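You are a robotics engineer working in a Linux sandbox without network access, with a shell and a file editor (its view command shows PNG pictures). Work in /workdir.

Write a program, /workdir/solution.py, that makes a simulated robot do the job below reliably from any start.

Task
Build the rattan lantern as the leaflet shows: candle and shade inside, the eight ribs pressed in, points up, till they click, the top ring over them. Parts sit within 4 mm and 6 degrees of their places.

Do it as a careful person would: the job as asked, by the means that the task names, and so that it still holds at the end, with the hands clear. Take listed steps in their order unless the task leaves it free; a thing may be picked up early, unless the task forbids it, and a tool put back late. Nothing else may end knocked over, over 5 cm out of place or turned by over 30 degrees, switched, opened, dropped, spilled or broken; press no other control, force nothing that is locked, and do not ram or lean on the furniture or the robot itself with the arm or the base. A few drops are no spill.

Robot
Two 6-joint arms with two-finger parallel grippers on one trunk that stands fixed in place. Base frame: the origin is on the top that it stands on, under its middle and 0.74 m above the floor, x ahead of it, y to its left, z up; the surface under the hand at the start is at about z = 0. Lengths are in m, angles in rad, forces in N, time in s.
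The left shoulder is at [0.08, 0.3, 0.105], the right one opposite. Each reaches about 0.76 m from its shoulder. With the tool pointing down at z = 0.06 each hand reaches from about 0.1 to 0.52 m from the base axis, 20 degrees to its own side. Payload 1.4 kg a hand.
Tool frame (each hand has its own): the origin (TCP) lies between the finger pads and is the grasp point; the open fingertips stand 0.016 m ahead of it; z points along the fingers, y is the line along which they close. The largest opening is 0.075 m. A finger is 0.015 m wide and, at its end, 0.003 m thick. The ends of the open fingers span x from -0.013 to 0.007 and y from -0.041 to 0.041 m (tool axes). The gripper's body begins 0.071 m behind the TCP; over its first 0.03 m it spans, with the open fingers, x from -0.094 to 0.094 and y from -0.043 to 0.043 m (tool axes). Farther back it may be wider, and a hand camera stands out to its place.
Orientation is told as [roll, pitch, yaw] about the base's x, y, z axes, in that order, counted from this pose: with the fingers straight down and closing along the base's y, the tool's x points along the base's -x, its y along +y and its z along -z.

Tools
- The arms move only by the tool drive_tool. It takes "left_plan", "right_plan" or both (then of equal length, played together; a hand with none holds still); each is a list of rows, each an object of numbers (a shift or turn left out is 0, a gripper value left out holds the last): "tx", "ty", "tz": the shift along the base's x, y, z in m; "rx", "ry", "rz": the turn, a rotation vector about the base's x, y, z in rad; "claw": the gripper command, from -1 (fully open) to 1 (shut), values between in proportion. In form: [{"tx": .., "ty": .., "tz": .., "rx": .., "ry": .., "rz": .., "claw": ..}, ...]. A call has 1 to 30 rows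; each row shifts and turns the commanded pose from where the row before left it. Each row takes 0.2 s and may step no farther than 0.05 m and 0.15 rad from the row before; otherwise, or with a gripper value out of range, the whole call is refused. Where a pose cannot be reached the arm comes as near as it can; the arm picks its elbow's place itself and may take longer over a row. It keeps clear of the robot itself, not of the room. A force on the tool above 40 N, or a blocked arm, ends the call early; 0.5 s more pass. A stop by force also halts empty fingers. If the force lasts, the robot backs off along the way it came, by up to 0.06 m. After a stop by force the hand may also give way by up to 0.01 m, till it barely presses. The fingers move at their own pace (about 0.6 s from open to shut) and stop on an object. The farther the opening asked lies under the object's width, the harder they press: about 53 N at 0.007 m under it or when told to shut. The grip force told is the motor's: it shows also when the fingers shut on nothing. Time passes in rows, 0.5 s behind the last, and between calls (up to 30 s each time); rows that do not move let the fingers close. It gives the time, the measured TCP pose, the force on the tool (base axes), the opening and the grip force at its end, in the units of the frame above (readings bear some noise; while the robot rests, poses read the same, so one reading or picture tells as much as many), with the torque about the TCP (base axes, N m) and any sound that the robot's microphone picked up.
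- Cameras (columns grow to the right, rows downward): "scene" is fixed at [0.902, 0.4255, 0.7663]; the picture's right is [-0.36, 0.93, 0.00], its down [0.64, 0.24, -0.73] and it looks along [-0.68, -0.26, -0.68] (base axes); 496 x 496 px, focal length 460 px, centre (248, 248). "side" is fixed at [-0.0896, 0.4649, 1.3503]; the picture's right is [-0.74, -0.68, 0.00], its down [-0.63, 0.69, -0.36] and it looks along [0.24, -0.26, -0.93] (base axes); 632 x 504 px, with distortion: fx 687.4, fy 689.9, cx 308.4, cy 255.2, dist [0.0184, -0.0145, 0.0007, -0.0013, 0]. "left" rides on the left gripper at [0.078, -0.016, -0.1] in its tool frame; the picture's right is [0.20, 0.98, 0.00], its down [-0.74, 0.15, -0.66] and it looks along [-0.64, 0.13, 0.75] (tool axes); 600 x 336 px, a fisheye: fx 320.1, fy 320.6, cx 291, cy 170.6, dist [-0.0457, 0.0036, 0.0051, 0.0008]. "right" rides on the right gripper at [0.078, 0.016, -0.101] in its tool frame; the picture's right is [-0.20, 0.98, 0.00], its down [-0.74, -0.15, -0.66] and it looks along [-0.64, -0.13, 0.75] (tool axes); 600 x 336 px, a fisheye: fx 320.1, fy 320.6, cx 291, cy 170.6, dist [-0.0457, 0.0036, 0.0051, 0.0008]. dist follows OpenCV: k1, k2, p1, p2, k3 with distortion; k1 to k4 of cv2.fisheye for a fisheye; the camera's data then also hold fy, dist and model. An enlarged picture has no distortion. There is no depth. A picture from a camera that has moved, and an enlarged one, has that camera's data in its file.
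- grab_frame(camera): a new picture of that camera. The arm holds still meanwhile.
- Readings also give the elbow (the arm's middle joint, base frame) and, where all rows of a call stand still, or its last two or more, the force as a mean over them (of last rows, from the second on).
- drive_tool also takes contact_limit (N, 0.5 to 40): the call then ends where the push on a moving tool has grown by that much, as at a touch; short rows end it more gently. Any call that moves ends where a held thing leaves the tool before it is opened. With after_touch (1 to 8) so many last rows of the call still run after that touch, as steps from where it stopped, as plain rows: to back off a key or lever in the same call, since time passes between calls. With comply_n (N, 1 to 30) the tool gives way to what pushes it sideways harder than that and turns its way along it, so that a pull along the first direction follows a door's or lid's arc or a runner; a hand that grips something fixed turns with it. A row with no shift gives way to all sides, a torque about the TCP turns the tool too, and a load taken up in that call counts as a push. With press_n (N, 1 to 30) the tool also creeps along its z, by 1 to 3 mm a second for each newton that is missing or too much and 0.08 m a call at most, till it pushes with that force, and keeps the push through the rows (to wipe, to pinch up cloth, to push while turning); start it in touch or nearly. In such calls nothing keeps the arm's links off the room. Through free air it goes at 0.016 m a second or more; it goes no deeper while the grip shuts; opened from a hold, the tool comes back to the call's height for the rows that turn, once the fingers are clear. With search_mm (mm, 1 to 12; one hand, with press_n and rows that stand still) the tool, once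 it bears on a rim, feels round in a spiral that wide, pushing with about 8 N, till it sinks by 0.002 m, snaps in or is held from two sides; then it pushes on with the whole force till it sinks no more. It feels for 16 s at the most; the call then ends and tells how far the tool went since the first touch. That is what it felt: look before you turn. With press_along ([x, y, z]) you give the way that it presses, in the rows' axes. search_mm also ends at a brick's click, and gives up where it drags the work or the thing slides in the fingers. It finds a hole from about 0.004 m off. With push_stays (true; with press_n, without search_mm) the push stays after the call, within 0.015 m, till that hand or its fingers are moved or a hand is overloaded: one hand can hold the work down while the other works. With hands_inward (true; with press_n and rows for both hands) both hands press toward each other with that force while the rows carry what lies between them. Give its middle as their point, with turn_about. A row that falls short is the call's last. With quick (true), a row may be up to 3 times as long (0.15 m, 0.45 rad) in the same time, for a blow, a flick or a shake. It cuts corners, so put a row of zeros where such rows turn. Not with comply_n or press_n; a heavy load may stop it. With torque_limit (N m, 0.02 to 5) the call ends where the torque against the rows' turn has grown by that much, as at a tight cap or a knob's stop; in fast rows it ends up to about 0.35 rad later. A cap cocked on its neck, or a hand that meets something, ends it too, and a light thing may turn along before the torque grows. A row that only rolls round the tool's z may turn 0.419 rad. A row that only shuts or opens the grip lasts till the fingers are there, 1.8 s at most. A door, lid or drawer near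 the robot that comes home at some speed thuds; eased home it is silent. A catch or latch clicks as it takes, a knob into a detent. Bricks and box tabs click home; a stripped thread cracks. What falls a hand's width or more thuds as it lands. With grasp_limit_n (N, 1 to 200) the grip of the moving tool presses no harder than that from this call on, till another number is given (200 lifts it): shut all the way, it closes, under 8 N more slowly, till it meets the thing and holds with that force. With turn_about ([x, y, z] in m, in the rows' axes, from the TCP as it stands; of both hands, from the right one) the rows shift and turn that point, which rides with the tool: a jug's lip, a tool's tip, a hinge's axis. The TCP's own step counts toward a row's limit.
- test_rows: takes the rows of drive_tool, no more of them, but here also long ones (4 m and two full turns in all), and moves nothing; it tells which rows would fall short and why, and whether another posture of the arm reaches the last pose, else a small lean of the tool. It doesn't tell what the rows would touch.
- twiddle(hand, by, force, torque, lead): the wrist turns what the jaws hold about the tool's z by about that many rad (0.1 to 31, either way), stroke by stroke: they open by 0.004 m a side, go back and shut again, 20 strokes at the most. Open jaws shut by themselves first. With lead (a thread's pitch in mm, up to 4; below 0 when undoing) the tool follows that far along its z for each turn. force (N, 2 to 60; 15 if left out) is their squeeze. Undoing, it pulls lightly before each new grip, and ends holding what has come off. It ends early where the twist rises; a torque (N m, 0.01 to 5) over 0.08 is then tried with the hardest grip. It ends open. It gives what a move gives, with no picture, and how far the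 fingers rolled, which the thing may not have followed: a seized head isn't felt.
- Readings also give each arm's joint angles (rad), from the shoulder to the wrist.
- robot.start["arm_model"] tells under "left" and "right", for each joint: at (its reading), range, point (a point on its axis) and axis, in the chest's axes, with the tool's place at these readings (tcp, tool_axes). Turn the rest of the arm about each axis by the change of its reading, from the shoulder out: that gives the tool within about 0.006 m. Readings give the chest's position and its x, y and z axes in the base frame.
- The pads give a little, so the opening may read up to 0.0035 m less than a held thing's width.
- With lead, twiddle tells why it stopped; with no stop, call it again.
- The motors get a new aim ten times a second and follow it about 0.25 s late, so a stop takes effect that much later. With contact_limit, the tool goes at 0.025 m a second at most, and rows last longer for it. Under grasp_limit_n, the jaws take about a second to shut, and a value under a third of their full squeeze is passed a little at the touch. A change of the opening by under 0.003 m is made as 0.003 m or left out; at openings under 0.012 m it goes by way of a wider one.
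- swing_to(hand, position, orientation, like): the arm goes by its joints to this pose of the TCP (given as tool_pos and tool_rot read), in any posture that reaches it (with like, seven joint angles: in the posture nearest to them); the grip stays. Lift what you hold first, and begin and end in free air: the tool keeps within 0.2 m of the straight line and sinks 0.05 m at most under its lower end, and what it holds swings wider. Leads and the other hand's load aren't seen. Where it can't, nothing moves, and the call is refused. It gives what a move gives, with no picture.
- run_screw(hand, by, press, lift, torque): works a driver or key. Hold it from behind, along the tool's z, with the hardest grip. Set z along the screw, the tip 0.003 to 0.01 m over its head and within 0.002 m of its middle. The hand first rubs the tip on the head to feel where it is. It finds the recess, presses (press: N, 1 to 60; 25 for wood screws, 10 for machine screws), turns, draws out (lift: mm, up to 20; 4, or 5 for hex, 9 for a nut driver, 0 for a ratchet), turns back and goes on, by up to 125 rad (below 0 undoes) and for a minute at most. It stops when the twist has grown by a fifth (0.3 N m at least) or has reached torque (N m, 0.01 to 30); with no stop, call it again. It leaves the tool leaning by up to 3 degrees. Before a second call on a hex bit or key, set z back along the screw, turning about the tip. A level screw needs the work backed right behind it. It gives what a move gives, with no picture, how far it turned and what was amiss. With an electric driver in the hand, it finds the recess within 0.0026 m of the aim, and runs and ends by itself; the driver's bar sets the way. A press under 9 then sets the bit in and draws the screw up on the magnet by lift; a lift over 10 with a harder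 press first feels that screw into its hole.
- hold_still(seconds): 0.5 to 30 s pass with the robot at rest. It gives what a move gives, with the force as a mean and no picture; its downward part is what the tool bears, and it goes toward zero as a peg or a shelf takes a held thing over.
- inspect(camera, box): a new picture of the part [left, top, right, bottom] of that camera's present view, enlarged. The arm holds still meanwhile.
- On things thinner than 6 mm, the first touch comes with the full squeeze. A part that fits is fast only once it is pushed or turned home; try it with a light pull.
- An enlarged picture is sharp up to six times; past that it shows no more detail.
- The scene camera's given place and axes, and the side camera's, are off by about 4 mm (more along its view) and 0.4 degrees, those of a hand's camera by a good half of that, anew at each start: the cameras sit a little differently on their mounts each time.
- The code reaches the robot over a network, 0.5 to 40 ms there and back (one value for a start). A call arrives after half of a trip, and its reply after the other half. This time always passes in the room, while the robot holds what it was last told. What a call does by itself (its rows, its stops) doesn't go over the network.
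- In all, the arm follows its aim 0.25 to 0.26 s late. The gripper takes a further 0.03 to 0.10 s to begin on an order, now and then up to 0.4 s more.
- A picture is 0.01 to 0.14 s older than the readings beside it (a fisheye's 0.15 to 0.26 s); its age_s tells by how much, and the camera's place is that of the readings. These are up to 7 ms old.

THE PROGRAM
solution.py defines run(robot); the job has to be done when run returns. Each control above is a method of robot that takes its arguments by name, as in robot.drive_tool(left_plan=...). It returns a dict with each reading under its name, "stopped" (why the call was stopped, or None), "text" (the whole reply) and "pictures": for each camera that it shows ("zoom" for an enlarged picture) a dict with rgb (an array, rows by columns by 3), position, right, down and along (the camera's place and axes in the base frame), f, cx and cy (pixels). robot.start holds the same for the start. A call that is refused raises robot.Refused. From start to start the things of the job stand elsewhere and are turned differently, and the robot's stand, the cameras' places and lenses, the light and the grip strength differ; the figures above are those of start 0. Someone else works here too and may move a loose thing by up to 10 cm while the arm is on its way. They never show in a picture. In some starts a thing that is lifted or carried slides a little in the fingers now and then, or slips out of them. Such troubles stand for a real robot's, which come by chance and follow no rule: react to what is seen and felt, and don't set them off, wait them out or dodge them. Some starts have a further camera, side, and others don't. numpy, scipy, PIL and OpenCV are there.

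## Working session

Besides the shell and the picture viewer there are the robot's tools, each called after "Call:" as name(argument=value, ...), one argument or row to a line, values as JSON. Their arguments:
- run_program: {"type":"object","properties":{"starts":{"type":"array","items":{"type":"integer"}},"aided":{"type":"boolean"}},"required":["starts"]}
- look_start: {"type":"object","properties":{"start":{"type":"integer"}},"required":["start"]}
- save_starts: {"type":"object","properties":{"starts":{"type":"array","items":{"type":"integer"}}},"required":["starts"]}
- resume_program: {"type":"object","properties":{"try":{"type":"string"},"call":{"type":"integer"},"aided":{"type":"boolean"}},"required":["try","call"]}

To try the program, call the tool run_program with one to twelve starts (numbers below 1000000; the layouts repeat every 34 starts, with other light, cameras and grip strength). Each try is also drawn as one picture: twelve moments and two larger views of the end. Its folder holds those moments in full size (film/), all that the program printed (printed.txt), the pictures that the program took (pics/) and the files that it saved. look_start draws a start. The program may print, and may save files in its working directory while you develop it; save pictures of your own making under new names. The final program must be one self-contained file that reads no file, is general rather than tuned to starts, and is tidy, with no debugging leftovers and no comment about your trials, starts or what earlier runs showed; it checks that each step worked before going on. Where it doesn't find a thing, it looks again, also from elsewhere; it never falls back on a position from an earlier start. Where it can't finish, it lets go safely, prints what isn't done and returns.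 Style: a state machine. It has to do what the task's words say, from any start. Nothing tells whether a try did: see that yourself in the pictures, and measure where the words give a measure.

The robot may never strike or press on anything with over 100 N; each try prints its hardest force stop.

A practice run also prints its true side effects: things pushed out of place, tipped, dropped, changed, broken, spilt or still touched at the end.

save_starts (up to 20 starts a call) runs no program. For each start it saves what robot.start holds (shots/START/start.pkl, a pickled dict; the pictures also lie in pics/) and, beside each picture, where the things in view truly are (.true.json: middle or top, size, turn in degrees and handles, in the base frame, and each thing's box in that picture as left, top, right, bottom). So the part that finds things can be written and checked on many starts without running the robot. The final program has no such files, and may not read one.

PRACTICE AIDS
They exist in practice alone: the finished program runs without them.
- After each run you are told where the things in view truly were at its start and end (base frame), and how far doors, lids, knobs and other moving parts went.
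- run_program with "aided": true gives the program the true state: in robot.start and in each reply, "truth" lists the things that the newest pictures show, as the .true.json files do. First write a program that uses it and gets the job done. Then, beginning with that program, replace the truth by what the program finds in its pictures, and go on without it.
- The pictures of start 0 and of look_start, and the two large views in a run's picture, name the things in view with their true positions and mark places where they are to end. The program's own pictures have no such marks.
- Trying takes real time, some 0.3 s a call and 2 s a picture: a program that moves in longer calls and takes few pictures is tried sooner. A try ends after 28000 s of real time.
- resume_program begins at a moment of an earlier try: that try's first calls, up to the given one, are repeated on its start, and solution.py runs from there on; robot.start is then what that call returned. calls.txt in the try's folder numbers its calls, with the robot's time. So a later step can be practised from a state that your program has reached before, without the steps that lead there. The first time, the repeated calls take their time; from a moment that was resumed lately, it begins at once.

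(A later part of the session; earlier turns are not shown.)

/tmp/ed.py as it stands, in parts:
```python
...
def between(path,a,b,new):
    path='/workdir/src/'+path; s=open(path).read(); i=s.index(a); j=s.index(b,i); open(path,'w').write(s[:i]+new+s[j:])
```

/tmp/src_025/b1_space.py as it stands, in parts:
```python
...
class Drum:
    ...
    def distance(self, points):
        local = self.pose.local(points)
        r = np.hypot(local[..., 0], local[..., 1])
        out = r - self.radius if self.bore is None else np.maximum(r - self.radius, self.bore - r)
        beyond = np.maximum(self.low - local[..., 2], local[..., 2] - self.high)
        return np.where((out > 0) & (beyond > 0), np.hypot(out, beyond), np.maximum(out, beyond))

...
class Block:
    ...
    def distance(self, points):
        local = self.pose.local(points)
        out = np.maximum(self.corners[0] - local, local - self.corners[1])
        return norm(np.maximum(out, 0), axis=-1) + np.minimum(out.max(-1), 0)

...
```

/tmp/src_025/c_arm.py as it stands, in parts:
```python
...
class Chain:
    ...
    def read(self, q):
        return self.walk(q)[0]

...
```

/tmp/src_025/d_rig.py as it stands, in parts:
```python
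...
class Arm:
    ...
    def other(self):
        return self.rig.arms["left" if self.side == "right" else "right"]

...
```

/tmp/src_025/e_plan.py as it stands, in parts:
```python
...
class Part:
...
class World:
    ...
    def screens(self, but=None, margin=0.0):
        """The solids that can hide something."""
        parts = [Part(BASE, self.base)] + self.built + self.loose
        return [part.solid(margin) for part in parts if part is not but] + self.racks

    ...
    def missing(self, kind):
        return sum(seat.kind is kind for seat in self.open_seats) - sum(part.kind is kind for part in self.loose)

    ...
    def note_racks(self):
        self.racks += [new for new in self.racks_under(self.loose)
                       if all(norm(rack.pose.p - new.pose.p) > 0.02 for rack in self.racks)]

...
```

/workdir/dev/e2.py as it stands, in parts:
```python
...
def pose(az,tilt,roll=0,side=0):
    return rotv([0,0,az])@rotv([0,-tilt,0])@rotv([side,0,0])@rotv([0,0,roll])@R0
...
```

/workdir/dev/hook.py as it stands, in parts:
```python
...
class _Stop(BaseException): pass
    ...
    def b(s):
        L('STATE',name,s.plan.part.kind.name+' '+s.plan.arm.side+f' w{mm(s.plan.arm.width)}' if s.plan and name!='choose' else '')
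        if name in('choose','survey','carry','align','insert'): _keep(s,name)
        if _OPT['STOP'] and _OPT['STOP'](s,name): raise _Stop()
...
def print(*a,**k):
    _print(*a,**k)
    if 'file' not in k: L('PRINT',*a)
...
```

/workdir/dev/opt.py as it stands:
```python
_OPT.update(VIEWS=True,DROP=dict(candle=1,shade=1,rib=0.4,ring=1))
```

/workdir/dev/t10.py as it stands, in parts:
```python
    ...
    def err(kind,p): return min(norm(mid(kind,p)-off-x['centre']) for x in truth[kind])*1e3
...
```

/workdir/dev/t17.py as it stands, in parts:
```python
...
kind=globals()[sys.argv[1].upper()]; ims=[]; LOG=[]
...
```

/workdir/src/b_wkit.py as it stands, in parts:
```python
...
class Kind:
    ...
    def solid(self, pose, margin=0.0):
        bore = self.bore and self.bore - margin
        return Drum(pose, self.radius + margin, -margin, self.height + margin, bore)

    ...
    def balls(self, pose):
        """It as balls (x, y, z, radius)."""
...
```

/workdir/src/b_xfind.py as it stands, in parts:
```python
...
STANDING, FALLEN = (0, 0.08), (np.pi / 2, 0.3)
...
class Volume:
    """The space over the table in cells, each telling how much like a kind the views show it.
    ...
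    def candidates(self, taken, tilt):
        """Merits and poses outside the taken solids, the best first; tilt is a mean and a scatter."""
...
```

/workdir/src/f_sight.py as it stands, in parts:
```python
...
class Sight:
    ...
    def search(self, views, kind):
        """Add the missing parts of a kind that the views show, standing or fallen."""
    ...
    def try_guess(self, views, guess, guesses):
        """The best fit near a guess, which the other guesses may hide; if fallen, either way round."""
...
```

```bash
cd /workdir && cat dev/t17.py dev/t10.py dev/lib.py dev/hook.py dev/drop.py; ls runs | tail -30
```

```text
exec(open('/workdir/dev/lib.py').read())
# usage: t17.py KIND views.pkl... : run the search, show the best fits
kind=globals()[sys.argv[1].upper()]; ims=[]; LOG=[]
fp=Sight.try_guess
def f2(s,views,part,g):
    f=fp(s,views,part,g); LOG.append((part,f)); return f
Sight.try_guess=f2
for f in sys.argv[2:]:
    vs,W=unpickle(f); vs=[revive(v) for v in vs]; S=Sight(None); S.world=W; LOG.clear(); t=time.time()
    S.confirm(vs,[p for p in W.loose if p.kind is kind]) if os.environ.get('CONF') else 0
    old=list(W.loose); m=W.missing(kind)
    if m: S.search(vs,kind)
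    print(f[5:],len(vs),'missing',m,'found',[(np.round(p.middle*1e3).astype(int).tolist(),round(np.degrees(p.pose.tilt))) for p in W.loose if p not in old],f'{time.time()-t:.0f}s')
    LOG.sort(key=lambda x:-x[1].proof)
    print('    ',' '.join(f"{np.round(kind.middle(x.pose)*1e3).astype(int).tolist()}t{np.degrees(x.pose.tilt):.0f} p{x.proof:.2f} s{x.support:.2f} w{x.weakest:.2f};".replace(', ',',') for g,x in LOG[:int(os.environ.get('N',3))]),flush=True)
    for g,x in LOG[:int(os.environ.get('SHOW',0))]:
        c=crops(x,kind.middle(x.pose),.1,240)[:8]; ims+=c+[c[0]*0]*(8-len(c))
if ims: sheet(ims,8)
exec(open('/workdir/dev/lib.py').read())
VERB=int(os.environ.get('V',0)); KINDS=[globals()[k.upper()] for k in os.environ.get('K','candle shade rib ring').split()]
def mid(kind,p): return p.at(.0375*UP) if kind is CANDLE else kind.middle(p)
fp=Sight.try_guess; LOG=[]
def f2(s,views,part,g):
    f=fp(s,views,part,g); LOG.append((part,f)); return f
Sight.try_guess=f2
cd=Volume.candidates; CAND=[]
def c2(s,*a,**k):
    r=cd(s,*a,**k); CAND.append((s.kind,r)); return r
Volume.candidates=c2
for f in sys.argv[1:]:
    n=int(f.split('start')[1].split('/')[0])%34; T=truth_of(n); vs,W0=unpickle(f); vs=[revive(v) for v in vs if not(os.environ.get('NOSIDE') and v.name=='side')]
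    W=World(W0.base); S=Sight(None); S.world=W; off=np.r_[W.base.p[:2]-T['base']['centre'][:2],0]; t=time.time(); out=[]; LOG.clear(); CAND.clear()
    truth={CANDLE:[T['candle']],SHADE:[T['shade']],RING:[T['ring']],RIB:T['ribs']}
    def err(kind,p): return min(norm(mid(kind,p)-off-x['centre']) for x in truth[kind])*1e3
    for kind in KINDS:
        S.search(vs,kind); ps=[p for p in W.loose if p.kind is kind]
        fs=[(err(kind,f.pose),getattr(f,os.environ.get('P','proof'))) for p,f in LOG if p.kind is kind]
        cs=[(err(kind,p),m) for k,r in CAND if k is kind for m,p in r]
        good=[s for e,s in fs if e<12]; bad=[s for e,s in fs if e>=12]
        out.append(f"{kind.name} {len(ps)} e{max([err(kind,p.pose) for p in ps],default=-1):.0f} t{np.degrees(max([p.pose.tilt for p in ps],default=0)):.0f} s{min(good,default=0):.2f}/{max(bad,default=0):.2f} m{min([m for e,m in cs if e<15][:len(truth[kind])],default=0):.2f}/{max([m for e,m in cs if e>=15],default=0):.2f}")
        if VERB:
            print([(round(e),round(float(m),2)) for e,m in cs][:14]); print([(round(e),round(float(s),2)) for e,s in fs])
    print(f.split('/')[1][:12],len(vs),' | '.join(out),f'{time.time()-t:.0f}s',flush=True)
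import glob,pickle,json,sys,time,os
for _f in sorted(glob.glob('/workdir/src/*.py')): exec(compile(open(_f).read(),_f,'exec'))
np.set_printoptions(precision=2,suppress=True,linewidth=200)
def draw(fit,k=0,size=400):
    v=fit.views[k]; im=v.rgb.copy()
    for t in fit.traces():
        if t.index==k:
            for u in t.uv: cv2.circle(im,tuple(int(a) for a in np.round(u*8)),10,(0,255,255),-1,cv2.LINE_AA,3)
    im=cv2.resize(im,(size,int(size*im.shape[0]/im.shape[1])),interpolation=cv2.INTER_AREA)
    cv2.putText(im,f'{v.name} {fit.seen[k]:.0f}/{fit.expected[k]}',(3,14),0,.5,(255,255,0),1)
    return im
def sheet(ims,n=4,name='/workdir/v/a.png'):
    h=max(i.shape[0] for i in ims); w=max(i.shape[1] for i in ims)
    ims=[np.pad(i,((0,h-i.shape[0]),(0,w-i.shape[1]),(0,0))) for i in ims]
    while len(ims)%n: ims.append(np.zeros_like(ims[0]))
    cv2.imwrite(name,np.vstack([np.hstack(ims[i:i+n]) for i in range(0,len(ims),n)])[...,::-1])
def load_pic(png):
    j=json.load(open(png[:-4]+'.json')); j['rgb']=cv2.imread(png)[...,::-1].copy(); return j
def tune(items,dims,its=6,width=.0015,fix=()):
    """items: (view,pose,shape(dims)->fn,free 'eye'|'part',hidden) ; joint fit of dims"""
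    names=list(dims); d=dict(dims); items=[list(i) for i in items]
    for it in range(its):
        n=len(names); H=np.eye(n)*1e4; b=np.zeros(n); back=[]; stats={}
        for I in items:
            views,pose,shape,free,hid=I; A=[];D=[];r=[];w=[]
            for v in views:
                es=shape(d)(pose,v.pose.p); ds=[shape({**d,k:d[k]+1e-6})(pose,v.pose.p) for k in names]
                for ei,e in enumerate(es):
                    keep=v.lens.inside(v.project(e.points),8)
                    if hid is not None: keep&=~hid(e.points,v.pose.p)
                    if keep.sum()<3 or any(len(x[ei].points)!=len(keep) for x in ds): continue
                    e=e.only(keep); t=Trace(0,v,e,v.pose,lever_of(e.points,pose.p))
                    o,c=t.offsets(width if it<3 else width/2)
                    A.append(np.einsum('ni,nij->nj',t.normal,t.J)/t.scale)
                    D.append(np.stack([((v.project(x[ei].points[keep])-t.uv)*t.normal).sum(1)/t.scale/1e-6 for x in ds],1))
                    r.append(o); w.append((c>.1)/(1+(o/(width/3 if it<3 else .0003))**2)**2/.0002**2); stats.setdefault(ei,[]).append(o[c>.1])
            A,D,r,w=map(np.concatenate,(A,D,r,w)); Hi=np.linalg.inv((A.T*w)@A+np.eye(6)*1e2); C=(A.T*w)@D
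            H+=(D.T*w)@D-C.T@Hi@C; b+=(D.T*w)@r-C.T@Hi@((A.T*w)@r); back.append((Hi,C,(A.T*w)@r))
        for k in fix: H[names.index(k),names.index(k)]+=1e16
        s=np.linalg.solve(H,b)
        for k,x in zip(names,s): d[k]+=x
        for I,(Hi,C,g) in zip(items,back): I[1]=I[1].nudged(Hi@(g-C@s))
    print({k:(round(float(d[k])*1e3,2),round(1e3*float(x),2)) for k,x in zip(names,np.sqrt(np.diag(np.linalg.inv(H))))})
    print('mad',{k:round(1e3*float(np.median(np.abs(np.concatenate(v)))),2) for k,v in stats.items()})
    return d,items
def truth_of(n):
    T={}; ribs={}
    for f in sorted(glob.glob(f'/workdir/shots/{n}/pics/*.true.json')):
        for t in json.load(open(f))['things']:
            if t['name']=='cane rib': ribs[tuple(t['centre'])]=t
            else: T[t['name'].split()[-1]]=t
    T['ribs']=list(ribs.values()); return T
def start_of(n): return pickle.load(open(f'/workdir/shots/{n}/start.pkl','rb'))
STARTS=sorted(int(x) for x in os.listdir('/workdir/shots'))
import types
def unpickle(path):
    m=sys.modules.setdefault('<run_path>',types.ModuleType('<run_path>')); m.__dict__.update({k:v for k,v in globals().items() if isinstance(v,type)})
    class U(pickle.Unpickler):
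        def persistent_load(s,n): return globals()[n.upper()]
    return U(open(path,'rb')).load()
def revive(v):
    if v.log is None: v.log=np.log(cv2.GaussianBlur(v.rgb.astype(np.float32),(0,0),0.6)+8)
    return v
def crops(fit,c,R=.06,S=150):
    ims=[]; tr=fit.traces()
    for k,v in enumerate(fit.views):
        if not fit.expected[k]: continue
        uv=v.project(c); r=R*v.lens.f[0]/norm(c-v.pose.p); g=S/2/r; M=np.array([[g,0,S/2-uv[0]*g],[0,g,S/2-uv[1]*g]]); a=cv2.warpAffine(v.rgb,M,(S,S))
        for t in tr:
            if t.index==k:
                for u in t.uv: cv2.circle(a,tuple(int(8*x) for x in M@np.r_[u,1]),5,(0,255,255),-1,cv2.LINE_AA,3)
        cv2.putText(a,f'{v.name[:2]} {fit.seen[k]:.0f}/{fit.expected[k]}',(3,12),0,.4,(255,255,0),1); ims.append(a)
    return ims
class Refused(Exception): pass

# ================= dev hooks
import pickle,sys,types,time,os,traceback
_T0=time.time(); _LOG=open('log.txt','w'); _N=[0]; _TAG=['']; _OPT=dict(STOP=None,NOSIDE=False,RESUME=None,VIEWS=False)
exec(open('/workdir/dev/opt.py').read())
def L(*a): print(f'[{time.time()-_T0:4.0f} c{_N[0]}]',*a,file=_LOG,flush=True)
def mm(x): return np.round(np.asarray(x)*1e3,1).tolist()
class Counting:
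    def __init__(s,robot): s.r=robot; s.start=robot.start; s.Refused=robot.Refused
    def __getattr__(s,k):
        f=getattr(s.r,k)
        def g(**kw):
            _N[0]+=1; r=f(**kw)
            if k!='drive_tool' and r.get('heard'): L('   !! x',r.get('heard'),k)
            if k!='drive_tool' and _N[0]<4: L('keys',list(r))
            if k=='drive_tool':
                sd='left' if 'left_plan' in kw else 'right'; s.last=r
                if r.get('heard') or r['stopped'] or 'out of reach' in r['text']: L('   !!',sd,r.get('heard'),r['stopped'],r[sd+'_force'],r['text'][r['text'].find('_elbow'):][:900] if r['stopped'] or 'out of reach' in r['text'] else '')
            return r
        return g
def _mod():
    m=sys.modules.setdefault('<run_path>',types.ModuleType('<run_path>')); m.__dict__.update({k:v for k,v in globals().items() if isinstance(v,(type,types.FunctionType))})
class _P(pickle.Pickler):
    def persistent_id(s,o): return o.name if isinstance(o,Kind) else None
class _U(pickle.Unpickler):
    def persistent_load(s,n): return globals()[n.upper()]
def _keep(job,name):
    _mod(); r=job.rig.robot; job.rig.robot=None
    _P(open(f'st_{_N[0]}_{name}.pkl','wb')).dump((job,_N[0],name)); job.rig.robot=r
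_K=[0]
def _draw(fit,k):
    v=fit.views[k]; im=v.rgb.copy()
    for t in fit.traces():
        if t.index==k:
            for u in t.uv: cv2.circle(im,tuple(int(a) for a in np.round(u*8)),10,(0,255,255),-1,cv2.LINE_AA,3)
    cv2.putText(im,f'{v.name} {fit.seen[k]:.0f}/{fit.expected[k]}',(3,im.shape[0]-8),0,.7,(255,255,0),2)
    return im
_fi=Fit.__init__
def _fit(s,views,shape,pose,doubt,*a,**k):
    _fi(s,views,shape,pose,doubt,*a,**k); _K[0]+=1; nm=shape.__name__.replace('_shape','')
    if not doubt.any(): d=carried=views[0].pose.gap(s.poses()[1]); txt=f'eye {mm(norm(d[:3]))} {mm(norm(d[3:]))}'
    else: txt=f'at {mm(s.pose.p)} d {mm(s.pose.p-pose.p)} tilt {np.round(np.degrees(s.pose.z[:2]),1).tolist()} sd {mm(np.sqrt(s.doubt.diagonal()[:4]))}'
    L(f'   f{_K[0]} {nm} {s.support:.2f}',' '.join(f'{v.name[:2]}{int(a)}/{int(b)}' for v,a,b in zip(views,s.seen,s.expected) if b or len(views)<5),txt)
    if len(views)<=5:
        for k in range(len(views)): cv2.imwrite(f'f{_K[0]:03d}_{nm}_{k}.jpg',_draw(s,k)[...,::-1],[1,80])
Fit.__init__=_fit
def _wrap(cls,name,before=None,after=None):
    f=getattr(cls,name)
    def g(s,*a,**k):
        if before: before(s,*a,**k)
        r=f(s,*a,**k)
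        if after: after(s,r,*a,**k)
        return r
    g.__name__=name; setattr(cls,name,g)
class _Stop(BaseException): pass
def _state(name):
    def b(s):
        L('STATE',name,s.plan.part.kind.name+' '+s.plan.arm.side+f' w{mm(s.plan.arm.width)}' if s.plan and name!='choose' else '')
        if name in('choose','survey','carry','align','insert'): _keep(s,name)
        if _OPT['STOP'] and _OPT['STOP'](s,name): raise _Stop()
    return b
for _n in 'begin calibrate survey choose approach grasp carry align insert press release check lay_aside recover finish give_up'.split(): _wrap(Job,_n,_state(_n))
_wrap(Job,'choose',None,lambda s,r: s.plan and r==s.approach and L(f'  plan c{s.plan.cost:.1f} {s.plan.arm.side} part {mm(s.plan.part.pose.p)} lean {180-np.degrees(s.plan.grip.tilt):.0f} lift {s.plan.lift} goal {mm(s.plan.goal.p-s.world.base.p)} seat {s.plan.seat is not None} q',np.degrees(s.plan.arm.linkage.inverse(s.plan.goal@s.plan.grip)[0]).round().tolist()))
def _rel(job,v): return mm(v@about(UP,bearing(job.plan.goal.p-job.plan.arm.foot)))
_wrap(Job,'miss',None,lambda s,r,stop,sure: L('  miss rtz',_rel(s,s.plan.part.pose.p-s.plan.goal.p-stop),'turn',round(np.degrees(r[1]),1)))
_JOB=[None]
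def _mv(s,r,*goals,**k):
    j=_JOB[0]; ex=f' part rtz {_rel(j,(s.hand@j.held).p-j.plan.goal.p)}' if j.held is not None and k.get('touching') else ''
    L(f'   mv {s.side[0]} err',mm(s.hand.p-goals[-1].p),'lag',mm(s.lag),'F',r[s.side+'_force'],ex)
_wrap(Arm,'move',None,_mv)
_wrap(Arm,'travel',None,lambda s,r,goal,*a,**k: L(f'   tr {s.side[0]} {r} to',mm(goal.p),'err',mm(s.hand.p-goal.p)))
_wrap(Volume,'candidates',None,lambda s,r,*a,**k: L('   cand',s.kind.name,[(round(float(m),2),np.round(p.p*1e3).astype(int).tolist(),round(np.degrees(p.tilt))) for m,p in r[:11 if s.kind is RIB else 4]]))
def _sv(s,views,parts):
    if _OPT['VIEWS'] and len(views)>2:
        import copy; _mod(); vs=[copy.copy(v) for v in views]
        for v in vs: v.log=None; v.__dict__.pop('clear',None)
        _P(open(f'views_{_N[0]}.pkl','wb')).dump((vs,s.world))
        if _OPT['VIEWS']=='stop': raise _Stop()
_wrap(Sight,'confirm',_sv)
_wrap(Sight,'refind',None,lambda s,r,arm,part,first=False: L('  refind',first,mm(r)))
_print=print
def print(*a,**k):
    _print(*a,**k)
    if 'file' not in k: L('PRINT',*a)
def run(robot):
    robot=Counting(robot)
    if _OPT['NOSIDE']: robot.start['pictures'].pop('side',None)
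    if _OPT['RESUME']:
        _mod(); job,_N[0],name=_U(open(_OPT['RESUME'],'rb')).load(); job.rig.robot=robot
    else: job,name=Job(robot),'begin'
    _JOB[0]=job
    try: job.run(getattr(job,name))
    except _Stop: print('stopped')
    except Exception: print(traceback.format_exc()[-900:])
    print(f'{time.time()-_T0:.0f} s, {_N[0]} calls')

_wrap(Sight,'settle_base',lambda s: L('base before',mm(s.world.base.p),np.degrees(bearing(s.world.base.R[:,0])).round(2),mm(np.sqrt(s.base_doubt.diagonal()))),lambda s,r: L('base after',mm(s.world.base.p),np.degrees(bearing(s.world.base.R[:,0])).round(2)))
_run0=run
def run(robot):
    _run0(robot); import resource; L('RSS',resource.getrusage(0).ru_maxrss//1024)

# ===== injected drops
_R=np.random.default_rng(int(time.time()*1e6)%2**32+os.getpid()); _D=dict(armed=None,seen=set(),state='')
def _arm_drop(job):
    key=len(job.world.built); kind=job.plan.part.kind.name
    _D['armed']=None
    if key not in _D['seen'] or _OPT.get('AGAIN'):
        _D['seen'].add(key)
        if _R.random()<_OPT['DROP'].get(kind,0): _D['armed']='grasp' if _R.random()<_OPT.get('LIFT',0.3) else 'carry'
for _n in 'choose approach grasp carry align recover'.split():
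    def _b(s,_n=_n):
        _D['state']=_n
        if _n=='grasp' or (_n=='carry' and _OPT['RESUME'] and not _D['seen']): _arm_drop(s)
    _wrap(Job,_n,_b)
_send=Arm.send
def _dsend(s,aims,opening=None,**k):
    j=_JOB[0]
    if _D['armed']==_D['state'] and j.held is not None and s is j.plan.arm and len(aims)>4:
        _D['armed']=None; n=int(len(aims)*_R.uniform(*_OPT.get('WHEN',(0.3,1.05)))); n=min(n,len(aims),30)
        rows=[]
        for aim in aims[:n]: rows.append(dict(zip(ROW_KEYS,map(float,s.aim.gap(aim))))); s.aim=aim
        rows[-1]['claw']=float(np.clip(1-2*(s.width+0.012)/OPEN_WIDTH,-1,1))
        s.rig.call('drive_tool',**{s.side+'_plan':rows}); p=j.in_hand().pose
        print('DROP',j.plan.part.kind.name,_D['state'],n,len(aims),np.round((p.p-j.world.base.p)*1e3).tolist())
        s.grip(0); raise Trouble('dropped')
    return _send(s,aims,opening,**k)
Arm.send=_dsend
017_start9
018_start26
018_start9
019_start35
019_start46
020_start46
021_start34
021_start36
021_start37
021_start38
021_start42
021_start52
021_start53
021_start62
021_start63
021_start64
022_start42
023_start42
024_start34
024_start35
024_start36
024_start37
024_start38
024_start42
025_start34
025_start35
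025_start36
025_start38
025_start53
025_start62
```

```bash
cd /workdir && for d in runs/*/; do f=$(ls $d 2>/dev/null | grep '^views_' | sort -t_ -k2 -n | head -1); [ -n "$f" ] && echo $d$f; done | tee /tmp/first_views.txt | wc -l; cat /tmp/first_views.txt | tr '\n' ' '; cat src/b_wkit.py
```

```text
37
runs/016_start0/views_55.pkl runs/017_start1/views_57.pkl runs/017_start12/views_57.pkl runs/017_start15/views_61.pkl runs/017_start18/views_54.pkl runs/017_start19/views_56.pkl runs/017_start28/views_213.pkl runs/017_start29/views_52.pkl runs/017_start3/views_54.pkl runs/017_start30/views_53.pkl runs/017_start8/views_55.pkl runs/018_start26/views_71.pkl runs/018_start9/views_63.pkl runs/019_start35/views_62.pkl runs/019_start46/views_63.pkl runs/021_start34/views_62.pkl runs/021_start36/views_62.pkl runs/021_start37/views_63.pkl runs/021_start38/views_86.pkl runs/021_start42/views_62.pkl runs/021_start52/views_61.pkl runs/021_start53/views_63.pkl runs/021_start62/views_63.pkl runs/021_start63/views_61.pkl runs/021_start64/views_61.pkl runs/024_start34/views_63.pkl runs/024_start35/views_59.pkl runs/024_start36/views_62.pkl runs/024_start37/views_69.pkl runs/024_start38/views_69.pkl runs/024_start42/views_62.pkl runs/025_start34/views_65.pkl runs/025_start35/views_61.pkl runs/025_start36/views_64.pkl runs/025_start38/views_68.pkl runs/025_start53/views_66.pkl runs/025_start62/views_66.pkl # ---------------------------------------------------------------- the kit
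# A part's pose is the middle of its underside, with z along its axis.

BOARD = 0.009
BASE_RADIUS, BASE_HEIGHT, BASE_HOLE, HOLE_DEPTH = 0.074, 0.0215, 0.00625, 0.013
COLLAR_INNER, COLLAR_OUTER, COLLAR_HEIGHT = 0.0239, 0.0384, 0.0057
HOLES = 0.057 * heading(np.arange(8) * np.pi / 4)
CANDLE_RADIUS, CANDLE_HEIGHT, FLAME_TOP = 0.023, 0.058, 0.075
SHADE_RIM, SHADE_WIRE, SHADE_HEIGHT = 0.043, 0.0025, 0.105
RIB_RADIUS, RIB_LENGTH, RIB_SHOULDER, RIB_POINT = 0.00585, 0.149, 0.14, 0.0027
RIB_BAND = (0.0295, 0.0437)
RING_RADIUS, RING_BORE, RING_HEIGHT, RING_HOLE = 0.074, 0.036, 0.016, 0.0067


def base_shape(pose, eye):
    top, rim = BASE_HEIGHT, BASE_HEIGHT + COLLAR_HEIGHT
    return [*(circle(pose @ Pose(hole), BASE_HOLE, top, 16, LIGHT, 1, 0.0002) for hole in HOLES),
            arc(pose, COLLAR_OUTER, rim, 48, eye, False, RED, -1),
            arc(pose, COLLAR_INNER, rim, 32, eye, True, RED, 1),
            arc(pose, BASE_RADIUS - 0.0002, top - 0.0007, 64, eye, False, WARM, -1),
            arc(pose, BASE_RADIUS, 0.0006, 48, eye, True, WARM, -1, 0.0005)]


def candle_shape(pose, eye):
    """Faces that are turned up are bright; the others may be darker than the board."""
    bevel, lying, above = 0.0015, pose.tilt > 1, pose.local(eye)[2] - CANDLE_HEIGHT
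    rim = CANDLE_RADIUS - bevel, CANDLE_HEIGHT - bevel
    edges = [padded(end(pose, *rim, 36, eye, 1, WHITE, 0 if lying else -1), bevel, eye),
             end(pose, CANDLE_RADIUS - 0.0003, 0, 24, eye, -1, WHITE, 0),
             *flanks(pose, CANDLE_RADIUS, (0.004, CANDLE_HEIGHT - 0.006), 10, eye, WHITE, 0)]
    if above > 0:
        edges.append(collar(pose, CANDLE_RADIUS - 0.0005, CANDLE_HEIGHT - 0.0005, 36, eye, True, -1,
                            LIGHT, 0 if lying else -1, 0.0007))
    if above > -CANDLE_HEIGHT:
        edges += flanks(pose, (0.0034, 0.001), (FLAME_TOP - 0.009, FLAME_TOP - 0.002), 5, eye, WHITE, 1)
    return edges


def shade_shape(pose, eye):
    """Its rims are lighter than what is round them, unless it lies and they are in shadow."""
    rims, look = [], (LIGHT, 0 if pose.tilt > 1 else -1)
    for way, height in (-1, SHADE_WIRE), (1, SHADE_HEIGHT - SHADE_WIRE):
        if way * (pose.local(eye)[2] - height) > 0:
            outer = circle(pose, SHADE_RIM, height, 40, *look)
            rims += outer, Edge(outer.points, outer.along, -outer.outward, *look)
        else:
            rims.append(end(pose, SHADE_RIM, height, 40, eye, way, *look, 0.0008))
    weave = SHADE_RIM + SHADE_WIRE - 0.0003, (0.01, SHADE_HEIGHT - 0.01)
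    return [*(padded(rim, SHADE_WIRE, eye) for rim in rims), *flanks(pose, *weave, 14, eye, WARM, -1, 0.0006)]


def rib_waist(pose, eye):
    low, high = RIB_BAND
    return [collar(pose, RIB_RADIUS, low, 16, eye, True, 1, PALE, 1, 0.0005),
            collar(pose, RIB_RADIUS + 0.0003, high, 16, eye, True, 1, PALE, -1, 0.0005),
            *flanks(pose, RIB_RADIUS, (HOLE_DEPTH + 0.002, low - 0.002), 6, eye, BROWN, -1)]


def rib_shape(pose, eye):
    look = eye, BROWN, -1
    return [*rib_waist(pose, eye),
            end(pose, RIB_RADIUS, 0, 16, eye, -1, BROWN, -1, 0.0005),
            end(pose, RIB_POINT, RIB_LENGTH, 12, eye, 1, BROWN, -1),
            *flanks(pose, RIB_RADIUS, (0.001, HOLE_DEPTH), 5, *look),
            *flanks(pose, RIB_RADIUS, (RIB_BAND[1] + 0.003, 0.09), 9, *look),
            *flanks(pose, RIB_RADIUS, (0.094, RIB_SHOULDER - 0.002), 9, *look),
            *flanks(pose, (RIB_RADIUS, RIB_POINT), (RIB_SHOULDER, RIB_LENGTH), 4, *look)]


def ring_shape(pose, eye):
    if pose.local(eye)[2] < RING_HEIGHT / 2:
        pose = RING.flipped(pose)
    low, high = 0.0012, RING_HEIGHT - 0.0012
    return [*(circle(pose @ Pose(hole), RING_HOLE, RING_HEIGHT, 12, LIGHT, 1, 0.0002) for hole in HOLES),
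            arc(pose, RING_RADIUS, high, 64, eye, False, WARM, -1),
            arc(pose, RING_RADIUS, low, 48, eye, True, WARM, -1),
            arc(pose, RING_BORE, high, 40, eye, True, WARM, 1),
            arc(pose, RING_BORE, low, 40, eye, False, WARM, 1)]


class Kind:
    """What a sort of part looks like.

    tint bounds its colour against the board's: log red over green, green over blue, and green.
    Between the heights in band it has another colour; more than lit under its top it is in shadow.
    spin is the doubt of its turn about its axis when it is first seen, if that matters.
    """

    def __init__(self, name, shape, radius, height, tint, bore=None, band=(0, 0), spin=0.0, lit=9.0):
        self.name, self.shape, self.tint, self.lit = name, shape, np.array(tint, np.float32).T, lit
        self.radius, self.height, self.bore, self.band, self.spin = radius, height, bore, band, spin

    def solid(self, pose, margin=0.0):
        bore = self.bore and self.bore - margin
        return Drum(pose, self.radius + margin, -margin, self.height + margin, bore)

    def bulk(self, pose):
        """What it fills as seen from most sides: a deep tube looks solid."""
        return Drum(pose, self.radius, 0, self.height, self.bore if self.height < self.radius else None)

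    def middle(self, pose):
        return pose.at(self.height / 2 * UP)

    def flipped(self, pose):
        return pose @ Pose(self.height * UP, about(AHEAD, np.pi))

    def rims(self, pose, heights=None):
        """Points round it at these heights, or at its ends."""
        angle, height = grid(np.arange(8) * np.pi / 4, (0, self.height) if heights is None else heights)
        return pose.at(self.radius * heading(angle) + height[:, None] * UP)

    def balls(self, pose):
        """It as balls (x, y, z, radius)."""
        radius = 0.01 if self.bore else self.radius
        heights = np.linspace(radius / 2, self.height - radius / 2, int(self.height / 2.5 / radius) + 2)
        around = np.arange(16) * np.pi / 8 if self.bore else [0]
        angle, height = grid(around, heights)
        centres = (self.radius - radius / 2) * bool(self.bore) * heading(angle) + height[:, None] * UP
        return np.c_[pose.at(centres), np.full(len(centres), radius)]


WOOD = [(0.02, 0.24), (0.07, 0.6), (-0.5, 9)]
BASE = Kind("base", base_shape, BASE_RADIUS, BASE_HEIGHT, WOOD, spin=0.25)
CANDLE = Kind("candle", candle_shape, CANDLE_RADIUS, CANDLE_HEIGHT,
              [(-0.16, 0.05), (-0.3, -0.03), (-0.2, 9)], lit=0.016)
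SHADE = Kind("shade", shade_shape, SHADE_RIM + SHADE_WIRE, SHADE_HEIGHT,
             [(-0.06, 0.16), (0.07, 0.6), (-9, 9)], bore=SHADE_RIM - SHADE_WIRE)
RIB = Kind("rib", rib_shape, RIB_RADIUS, RIB_LENGTH, [(0.22, 9), (0.14, 9), (-9, 0.2)], band=RIB_BAND)
RING = Kind("ring", ring_shape, RING_RADIUS, RING_HEIGHT, WOOD, bore=RING_BORE, spin=0.25)
```

```bash
cd /workdir && cat >> dev/t10.py <<'E'
    with open('/tmp/fits.txt','a') as o:
        for p,x in LOG: print(f[5:],p.kind.name,round(err(p.kind,x.pose)),round(np.degrees(x.pose.tilt)),*np.round([x.proof,x.support,x.weakest],2),file=o)
E
rm -f /tmp/fits.txt; export OMP_NUM_THREADS=1 OPENBLAS_NUM_THREADS=1; (timeout 570 python3 dev/t10.py $(grep -E '016|017|018|019' /tmp/first_views.txt | grep -v start28) > /tmp/a.txt 2>&1 &  timeout 570 python3 dev/t10.py $(grep -E '021|025' /tmp/first_views.txt) > /tmp/b.txt 2>&1; wait); cat /tmp/a.txt /tmp/b.txt
```

```text
016_start0 12 candle 1 e4 t3 s0.69/0.25 m0.46/0.26 | shade 1 e0 t0 s0.71/0.19 m0.31/0.17 | rib 8 e4 t2 s0.66/0.59 m0.25/0.28 | ring 1 e5 t1 s0.67/0.14 m0.30/0.21 34s
017_start1 12 candle 1 e1 t92 s0.93/0.33 m0.44/0.37 | shade 1 e3 t0 s0.79/0.18 m0.37/0.22 | rib 8 e4 t1 s0.70/0.00 m0.50/0.11 | ring 1 e2 t0 s0.67/0.10 m0.38/0.22 44s
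017_start12 12 candle 1 e1 t2 s0.83/0.00 m0.66/0.25 | shade 1 e0 t0 s0.74/0.00 m0.34/0.19 | rib 8 e3 t2 s0.63/0.56 m0.32/0.26 | ring 1 e3 t0 s0.75/0.18 m0.38/0.22 34s
017_start15 12 candle 1 e2 t1 s0.90/0.00 m0.56/0.22 | shade 1 e3 t1 s0.77/0.00 m0.32/0.17 | rib 8 e9 t1 s0.61/0.00 m0.36/0.24 | ring 1 e2 t0 s0.66/0.16 m0.44/0.26 30s
017_start18 12 candle 1 e1 t1 s0.80/0.13 m0.57/0.31 | shade 1 e3 t9 s0.70/0.20 m0.00/0.32 | rib 6 e3 t1 s0.37/0.35 m0.37/0.28 | ring 1 e3 t0 s0.75/0.00 m0.41/0.29 37s
017_start19 12 candle 1 e0 t1 s0.87/0.00 m0.56/0.24 | shade 1 e1 t1 s0.77/0.15 m0.35/0.21 | rib 8 e2 t7 s0.66/0.24 m0.38/0.24 | ring 1 e1 t1 s0.70/0.08 m0.32/0.28 34s
017_start29 12 candle 1 e3 t13 s0.75/0.22 m0.52/0.33 | shade 1 e1 t0 s0.77/0.17 m0.31/0.23 | rib 8 e5 t9 s0.56/0.42 m0.32/0.28 | ring 1 e1 t0 s0.67/0.14 m0.34/0.23 32s
017_start3 12 candle 1 e1 t0 s0.81/0.29 m0.53/0.31 | shade 1 e2 t8 s0.70/0.00 m0.37/0.21 | rib 8 e3 t5 s0.33/0.31 m0.46/0.35 | ring 1 e1 t0 s0.72/0.00 m0.39/0.19 24s
017_start30 12 candle 1 e2 t1 s0.78/0.00 m0.61/0.15 | shade 1 e5 t11 s0.72/0.18 m0.25/0.21 | rib 8 e10 t2 s0.59/0.00 m0.26/0.12 | ring 1 e4 t1 s0.64/0.15 m0.30/0.20 35s
017_start8 12 candle 1 e2 t91 s0.40/0.00 m0.51/0.40 | shade 1 e2 t1 s0.79/0.00 m0.43/0.17 | rib 8 e5 t1 s0.59/0.00 m0.25/0.18 | ring 1 e1 t0 s0.69/0.17 m0.39/0.27 34s
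018_start26 16 candle 1 e1 t2 s0.80/0.20 m0.44/0.30 | shade 1 e3 t1 s0.75/0.16 m0.35/0.26 | rib 7 e8 t4 s0.31/0.48 m0.31/0.35 | ring 1 e4 t0 s0.69/0.13 m0.41/0.21 46s
018_start9 16 candle 1 e1 t0 s0.80/0.00 m0.47/0.24 | shade 1 e2 t1 s0.82/0.00 m0.42/0.21 | rib 8 e7 t3 s0.60/0.00 m0.36/0.20 | ring 1 e2 t1 s0.65/0.17 m0.31/0.21 33s
019_start35 16 candle 1 e1 t91 s0.27/0.43 m0.38/0.31 | shade 1 e2 t1 s0.79/0.00 m0.34/0.19 | rib 8 e5 t2 s0.69/0.00 m0.51/0.16 | ring 1 e1 t0 s0.69/0.12 m0.39/0.21 41s
019_start46 16 candle 1 e1 t1 s0.81/0.00 m0.32/0.14 | shade 1 e2 t0 s0.71/0.15 m0.33/0.22 | rib 8 e4 t2 s0.65/0.48 m0.36/0.27 | ring 1 e3 t0 s0.72/0.00 m0.40/0.15 27s
021_start34 16 candle 1 e1 t1 s0.88/0.00 m0.62/0.28 | shade 1 e1 t1 s0.79/0.14 m0.29/0.18 | rib 8 e6 t3 s0.55/0.00 m0.50/0.20 | ring 1 e2 t0 s0.67/0.00 m0.34/0.19 33s
021_start36 16 candle 1 e3 t0 s0.78/0.00 m0.53/0.29 | shade 1 e1 t0 s0.76/0.00 m0.41/0.17 | rib 8 e4 t2 s0.58/0.59 m0.42/0.29 | ring 1 e2 t1 s0.64/0.27 m0.37/0.22 32s
021_start37 16 candle 1 e1 t2 s0.81/0.00 m0.56/0.28 | shade 1 e4 t8 s0.68/0.00 m0.35/0.26 | rib 7 e5 t3 s0.50/0.41 m0.43/0.23 | ring 1 e1 t1 s0.65/0.20 m0.37/0.19 42s
021_start38 16 candle 1 e11 t1 s0.79/0.20 m0.43/0.29 | shade 1 e17 t1 s0.00/0.76 m0.00/0.36 | rib 8 e22 t1 s0.00/0.77 m0.19/0.54 | ring 1 e10 t0 s0.70/0.00 m0.42/0.29 37s
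021_start42 16 candle 1 e2 t91 s0.96/0.35 m0.43/0.42 | shade 1 e1 t0 s0.78/0.00 m0.41/0.21 | rib 8 e2 t1 s0.63/0.00 m0.45/0.18 | ring 1 e1 t0 s0.70/0.24 m0.41/0.22 34s
021_start52 16 candle 1 e1 t0 s0.85/0.25 m0.54/0.28 | shade 1 e3 t9 s0.71/0.30 m0.35/0.26 | rib 8 e5 t4 s0.38/0.00 m0.41/0.26 | ring 1 e4 t0 s0.78/0.15 m0.32/0.17 34s
021_start53 16 candle 1 e2 t1 s0.84/0.00 m0.47/0.26 | shade 1 e4 t1 s0.71/0.00 m0.35/0.19 | rib 8 e5 t6 s0.65/0.00 m0.50/0.20 | ring 1 e1 t0 s0.66/0.00 m0.37/0.19 29s
021_start62 16 candle 1 e2 t1 s0.80/0.00 m0.51/0.25 | shade 1 e2 t1 s0.80/0.19 m0.32/0.19 | rib 8 e16 t9 s0.66/0.64 m0.38/0.24 | ring 1 e2 t1 s0.71/0.22 m0.34/0.28 33s
021_start63 16 candle 1 e1 t14 s0.85/0.00 m0.49/0.20 | shade 1 e4 t0 s0.72/0.22 m0.00/0.31 | rib 8 e6 t9 s0.62/0.00 m0.40/0.15 | ring 1 e3 t0 s0.64/0.20 m0.45/0.31 38s
021_start64 16 candle 1 e0 t1 s0.85/0.00 m0.51/0.24 | shade 1 e7 t10 s0.76/0.00 m0.39/0.22 | rib 8 e8 t1 s0.54/0.00 m0.48/0.16 | ring 1 e1 t0 s0.78/0.10 m0.42/0.24 31s
025_start34 16 candle 1 e2 t1 s0.80/0.00 m0.50/0.23 | shade 1 e2 t1 s0.73/0.15 m0.27/0.22 | rib 8 e10 t3 s0.63/0.00 m0.46/0.22 | ring 1 e2 t1 s0.69/0.18 m0.34/0.19 36s
025_start35 16 candle 1 e1 t91 s0.86/0.30 m0.37/0.32 | shade 1 e3 t1 s0.80/0.00 m0.40/0.23 | rib 8 e4 t2 s0.61/0.00 m0.43/0.17 | ring 1 e1 t0 s0.66/0.19 m0.39/0.27 40s
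025_start36 16 candle 1 e1 t1 s0.66/0.30 m0.52/0.29 | shade 1 e1 t1 s0.79/0.00 m0.40/0.18 | rib 8 e4 t2 s0.60/0.00 m0.42/0.25 | ring 1 e1 t1 s0.63/0.23 m0.36/0.23 35s
025_start38 16 candle 1 e1 t0 s0.80/0.00 m0.49/0.29 | shade 1 e2 t0 s0.71/0.24 m0.37/0.23 | rib 8 e11 t1 s0.61/0.34 m0.38/0.29 | ring 1 e4 t0 s0.67/0.29 m0.44/0.28 37s
025_start53 16 candle 1 e3 t1 s0.82/0.00 m0.51/0.26 | shade 1 e1 t1 s0.73/0.00 m0.34/0.17 | rib 8 e3 t7 s0.65/0.00 m0.48/0.18 | ring 1 e3 t1 s0.66/0.07 m0.35/0.27 35s
025_start62 16 candle 1 e2 t1 s0.90/0.00 m0.57/0.24 | shade 1 e1 t1 s0.84/0.00 m0.35/0.17 | rib 8 e9 t9 s0.69/0.00 m0.50/0.27 | ring 1 e2 t0 s0.64/0.19 m0.37/0.22 30s
```

```bash
cd /workdir && python3 - <<'E'
import numpy as np
R=[l.split() for l in open('/tmp/fits.txt') if '021_start38' not in l]
for k in 'candle shade rib ring'.split():
    A=np.array([[float(x) for x in r[2:]] for r in R if r[1]==k])
    g=A[A[:,0]<12]; b=A[A[:,0]>=12]
    print(k,len(g),len(b))
    for j,n in (2,'proof'),(3,'supp'),(4,'weak'):
        print('  ',n,'good',np.percentile(g[:,j],[0,1,3,10,30,50]).round(2),'bad',np.sort(b[:,j])[::-1][:8])
for r in R:
    if r[1]=='rib' and ((float(r[2])>=12 and float(r[4])>.45) or (float(r[2])<12 and (float(r[4])<.6 or float(r[6])<.45))): print(*r)
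E
```

```text
candle 39 29
   proof good [0.27 0.32 0.44 0.69 0.8  0.81] bad [0.43 0.35 0.33 0.32 0.3  0.3  0.29 0.29]
   supp good [0.22 0.25 0.33 0.64 0.74 0.77] bad [0.51 0.49 0.48 0.47 0.43 0.41 0.39 0.39]
   weak good [0.14 0.17 0.27 0.53 0.69 0.74] bad [0.54 0.5  0.43 0.42 0.42 0.41 0.39 0.38]
shade 61 18
   proof good [0.68 0.68 0.68 0.71 0.73 0.77] bad [0.3  0.24 0.22 0.21 0.2  0.19 0.19 0.18]
   supp good [0.58 0.58 0.61 0.63 0.67 0.71] bad [0.24 0.2  0.16 0.16 0.15 0.14 0.14 0.14]
   weak good [0.1  0.12 0.17 0.2  0.25 0.32] bad [0.22 0.2  0.16 0.14 0.14 0.14 0.14 0.13]
rib 236 30
   proof good [0.37 0.46 0.54 0.6  0.67 0.73] bad [0.64 0.59 0.59 0.58 0.56 0.49 0.48 0.48]
   supp good [0.44 0.5  0.53 0.56 0.62 0.65] bad [0.73 0.72 0.71 0.61 0.6  0.57 0.56 0.56]
   weak good [0.14 0.2  0.3  0.42 0.55 0.6 ] bad [0.75 0.73 0.59 0.58 0.55 0.52 0.49 0.41]
ring 43 54
   proof good [0.63 0.63 0.64 0.64 0.66 0.69] bad [0.29 0.27 0.24 0.23 0.22 0.2  0.2  0.19]
   supp good [0.45 0.49 0.56 0.59 0.62 0.64] bad [0.2  0.18 0.18 0.17 0.17 0.17 0.17 0.16]
   weak good [0.43 0.43 0.44 0.47 0.53 0.55] bad [0.17 0.17 0.17 0.17 0.16 0.16 0.15 0.15]
021_start34/views_62.pkl rib 6 2 0.55 0.53 0.51
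016_start0/views_55.pkl rib 33 1 0.59 0.61 0.33
016_start0/views_55.pkl rib 23 3 0.58 0.57 0.59
021_start36/views_62.pkl rib 3 2 0.58 0.53 0.5
021_start36/views_62.pkl rib 28 4 0.59 0.49 0.41
021_start37/views_63.pkl rib 4 2 0.53 0.54 0.22
021_start37/views_63.pkl rib 3 1 0.57 0.52 0.48
021_start37/views_63.pkl rib 2 2 0.5 0.44 0.42
017_start12/views_57.pkl rib 32 10 0.56 0.41 0.32
017_start12/views_57.pkl rib 38 3 0.49 0.49 0.4
017_start15/views_61.pkl rib 9 0 0.61 0.6 0.41
017_start15/views_61.pkl rib 6 0 0.77 0.63 0.44
017_start15/views_61.pkl rib 7 1 0.82 0.68 0.38
017_start18/views_54.pkl rib 2 3 0.37 0.45 0.45
017_start18/views_54.pkl rib 2 3 0.44 0.57 0.52
021_start52/views_61.pkl rib 2 1 0.58 0.55 0.51
021_start52/views_61.pkl rib 8 4 0.38 0.53 0.15
017_start29/views_52.pkl rib 5 1 0.65 0.6 0.19
017_start29/views_52.pkl rib 3 9 0.7 0.65 0.36
017_start29/views_52.pkl rib 1 1 0.56 0.53 0.48
017_start3/views_54.pkl rib 2 3 0.58 0.55 0.51
017_start3/views_54.pkl rib 2 4 0.52 0.65 0.62
021_start62/views_63.pkl rib 9 1 0.67 0.65 0.39
021_start62/views_63.pkl rib 16 1 0.64 0.6 0.58
017_start30/views_53.pkl rib 7 1 0.68 0.63 0.29
017_start30/views_53.pkl rib 8 1 0.61 0.59 0.38
017_start30/views_53.pkl rib 4 2 0.59 0.59 0.51
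021_start63/views_61.pkl rib 5 1 0.72 0.59 0.3
021_start63/views_61.pkl rib 6 8 0.74 0.58 0.33
017_start8/views_55.pkl rib 3 0 0.59 0.51 0.43
017_start8/views_55.pkl rib 5 1 0.65 0.6 0.42
017_start8/views_55.pkl rib 5 1 0.73 0.65 0.37
021_start64/views_61.pkl rib 4 1 0.76 0.75 0.14
021_start64/views_61.pkl rib 3 1 0.54 0.56 0.39
018_start26/views_71.pkl rib 7 3 0.57 0.54 0.52
018_start26/views_71.pkl rib 10 3 0.49 0.5 0.47
018_start26/views_71.pkl rib 5 1 0.66 0.58 0.26
018_start26/views_71.pkl rib 8 4 0.59 0.52 0.53
018_start26/views_71.pkl rib 179 96 0.46 0.29 0.2
018_start26/views_71.pkl rib 181 56 0.48 0.41 0.31
018_start9/views_63.pkl rib 5 1 0.66 0.6 0.43
018_start9/views_63.pkl rib 7 1 0.73 0.64 0.35
018_start9/views_63.pkl rib 5 3 0.65 0.59 0.3
025_start36/views_64.pkl rib 3 2 0.63 0.58 0.4
019_start35/views_62.pkl rib 5 0 0.82 0.66 0.37
019_start35/views_62.pkl rib 5 0 0.94 0.72 0.38
019_start46/views_63.pkl rib 3 2 0.65 0.59 0.38
019_start46/views_63.pkl rib 25 1 0.48 0.72 0.73
025_start53/views_66.pkl rib 3 1 0.76 0.61 0.43
025_start62/views_66.pkl rib 7 1 0.75 0.62 0.28
```

```bash
cd /workdir && cp -r src /tmp/src_026a && python3 - <<'E'
exec(open('/tmp/ed.py').read())
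between('f_sight.py','    def search(self, views, kind):','    def try_guess(','''    def search(self, views, kind):
        """Add the missing parts of a kind that the views show, standing or fallen; doubtful ones last."""
        world, finds = self.world, []
        volume = Volume(views, kind, world.board, world.screens(margin=0.003))
        for tilt in STANDING, FALLEN:
            wanted = world.missing(kind)
            if wanted:
                found = volume.candidates(world.screens() + world.bounds[:2], tilt)[:wanted + 3]
                merits = [merit for merit, _ in found if merit > 0.5 * found[0][0]]
                guesses = [Part(kind, pose) for _, pose in found[:len(merits)]]
                finds += zip([self.try_guess(views, guess, guesses[:wanted - 1]) for guess in guesses], merits)
                self.adopt(kind, finds, 0.52)
        self.adopt(kind, finds, 0.4)

    def adopt(self, kind, finds, support):
        """Take the best of these fits with their merits for loose parts, if they have this support."""
        world = self.world
        for fit, _ in sorted(finds, key=lambda find: -find[0].proof * find[1]):
            body = kind.balls(fit.pose)[:, :3]
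            apart = all(np.median(other.solid().distance(body)) > 0 for other in world.loose + world.built)
            if fit.proof > 0.5 and fit.support > support and apart and world.missing(kind):
                world.loose.append(Part(kind, fit.pose, fit.doubt))
        world.note_racks()

''')
E
cat /tmp/ed.py; grep -n "def try_guess" -B3 -A3 src/f_sight.py
export OMP_NUM_THREADS=1 OPENBLAS_NUM_THREADS=1
(python3 dev/t17.py rib runs/025_start34/views_1156.pkl runs/025_start62/views_{663,1017}.pkl >/tmp/a.txt 2>&1; python3 dev/t17.py ring runs/025_start36/views_{630,666,731}.pkl >>/tmp/a.txt 2>&1;  python3 dev/t17.py candle runs/025_start35/views_95.pkl >>/tmp/a.txt 2>&1) & 
python3 dev/t17.py shade runs/025_start34/views_142.pkl runs/025_start38/views_{165,192,245,280}.pkl runs/025_start53/views_{156,172}.pkl runs/025_start62/views_{180,214,280}.pkl > /tmp/b.txt 2>&1; wait; cat /tmp/a.txt /tmp/b.txt
```

```text
def sub(path,a,b):
    path='/workdir/src/'+path; s=open(path).read(); assert s.count(a)==1,(path,s.count(a),a); open(path,'w').write(s.replace(a,b))
def between(path,a,b,new):
    path='/workdir/src/'+path; s=open(path).read(); i=s.index(a); j=s.index(b,i); open(path,'w').write(s[:i]+new+s[j:])
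186-                world.loose.append(Part(kind, fit.pose, fit.doubt))
187-        world.note_racks()
188-
189:    def try_guess(self, views, guess, guesses):
190-        """The best fit near a guess, which the other guesses may hide; if fallen, either way round."""
191-        world, kind, fits = self.world, guess.kind, []
192-        views = self.best_views(views, guess)
025_start34/views_1156.pkl 22 missing 1 found [([421, 108, 11], 91)] 14s
     [421,108,11]t91 p0.98 s0.91 w0.91; [421,108,11]t91 p0.96 s0.89 w0.82; [420,109,14]t92 p0.92 s0.88 w0.78;
025_start62/views_663.pkl 22 missing 1 found [([358, 143, 14], 89)] 11s
     [358,143,14]t89 p0.84 s0.82 w0.77; [333,87,68]t8 p0.51 s0.49 w0.50; [311,160,81]t13 p0.48 s0.32 w0.19;
025_start62/views_1017.pkl 37 missing 1 found [([357, 143, 14], 89)] 15s
     [357,143,14]t89 p0.84 s0.81 w0.81; [357,143,14]t89 p0.81 s0.80 w0.79; [278,114,69]t8 p0.54 s0.40 w0.39;
025_start36/views_630.pkl 6 missing 1 found [] 18s
     [394,229,74]t55 p0.43 s0.35 w0.33; [461,278,17]t23 p0.14 s0.13 w0.11; [125,-144,0]t6 p0.11 s0.11 w0.05;
025_start36/views_666.pkl 22 missing 1 found [([394, 229, 73], 54)] 35s
     [394,229,73]t54 p0.68 s0.54 w0.44; [394,229,73]t125 p0.66 s0.53 w0.44; [393,229,73]t55 p0.63 s0.51 w0.45;
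025_start36/views_731.pkl 37 missing 1 found [([393, 229, 73], 54)] 25s
     [393,229,73]t54 p0.61 s0.55 w0.44; [81,715,52]t24 p0.34 s0.23 w0.22; [179,677,23]t29 p0.07 s0.05 w0.05;
025_start35/views_95.pkl 6 missing 1 found [([152, 231, 22], 91)] 10s
     [152,231,22]t91 p0.87 s0.74 w0.72; [145,231,15]t16 p0.42 s0.34 w0.22; [503,305,36]t102 p0.38 s0.35 w0.35;
025_start34/views_142.pkl 6 missing 1 found [([313, 143, 83], 0)] 7s
     [313,143,83]t0 p0.68 s0.62 w0.25; [77,-41,57]t13 p0.23 s0.19 w0.19; [139,-65,61]t6 p0.11 s0.12 w0.09;
025_start38/views_165.pkl 6 missing 1 found [] 11s
     [143,296,22]t111 p0.54 s0.40 w0.36; [150,292,31]t115 p0.45 s0.43 w0.37; [163,293,44]t22 p0.35 s0.30 w0.29;
025_start38/views_192.pkl 6 missing 1 found [([158, 307, 46], 90)] 16s
     [158,307,46]t90 p0.64 s0.56 w0.37; [146,307,28]t114 p0.50 s0.39 w0.37; [148,311,25]t95 p0.47 s0.39 w0.34;
025_start38/views_245.pkl 5 missing 1 found [([158, 309, 45], 90)] 12s
     [158,309,45]t90 p0.62 s0.52 w0.52; [156,310,43]t91 p0.60 s0.49 w0.48; [169,300,51]t26 p0.34 s0.29 w0.27;
025_start38/views_280.pkl 21 missing 1 found [([159, 310, 44], 90)] 16s
     [159,310,44]t90 p0.58 s0.47 w0.27; [144,315,19]t114 p0.47 s0.34 w0.32; [162,310,44]t21 p0.38 s0.30 w0.28;
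025_start53/views_156.pkl 5 missing 1 found [] 11s
     [447,482,52]t89 p0.48 s0.40 w0.35; [444,473,62]t19 p0.29 s0.25 w0.19; [443,473,61]t21 p0.28 s0.24 w0.18;
025_start53/views_172.pkl 5 missing 1 found [] 14s
     [452,498,55]t86 p0.35 s0.29 w0.28; [459,508,48]t105 p0.31 s0.26 w0.25; [450,475,67]t14 p0.26 s0.22 w0.18;
025_start62/views_180.pkl 6 missing 1 found [([483, 74, 50], 89)] 9s
     [483,74,50]t89 p0.59 s0.48 w0.46; [453,70,69]t28 p0.26 s0.20 w0.18; [474,50,89]t50 p0.19 s0.19 w0.17;
025_start62/views_214.pkl 22 missing 1 found [([481, 74, 54], 90)] 12s
     [481,74,54]t90 p0.57 s0.52 w0.51; [489,69,17]t45 p0.30 s0.28 w0.24;
025_start62/views_280.pkl 5 missing 1 found [] 7s
     [466,77,89]t99 p0.26 s0.39 w0.35; [477,55,42]t107 p0.19 s0.27 w0.27; [468,69,46]t26 p0.18 s0.27 w0.20;
```

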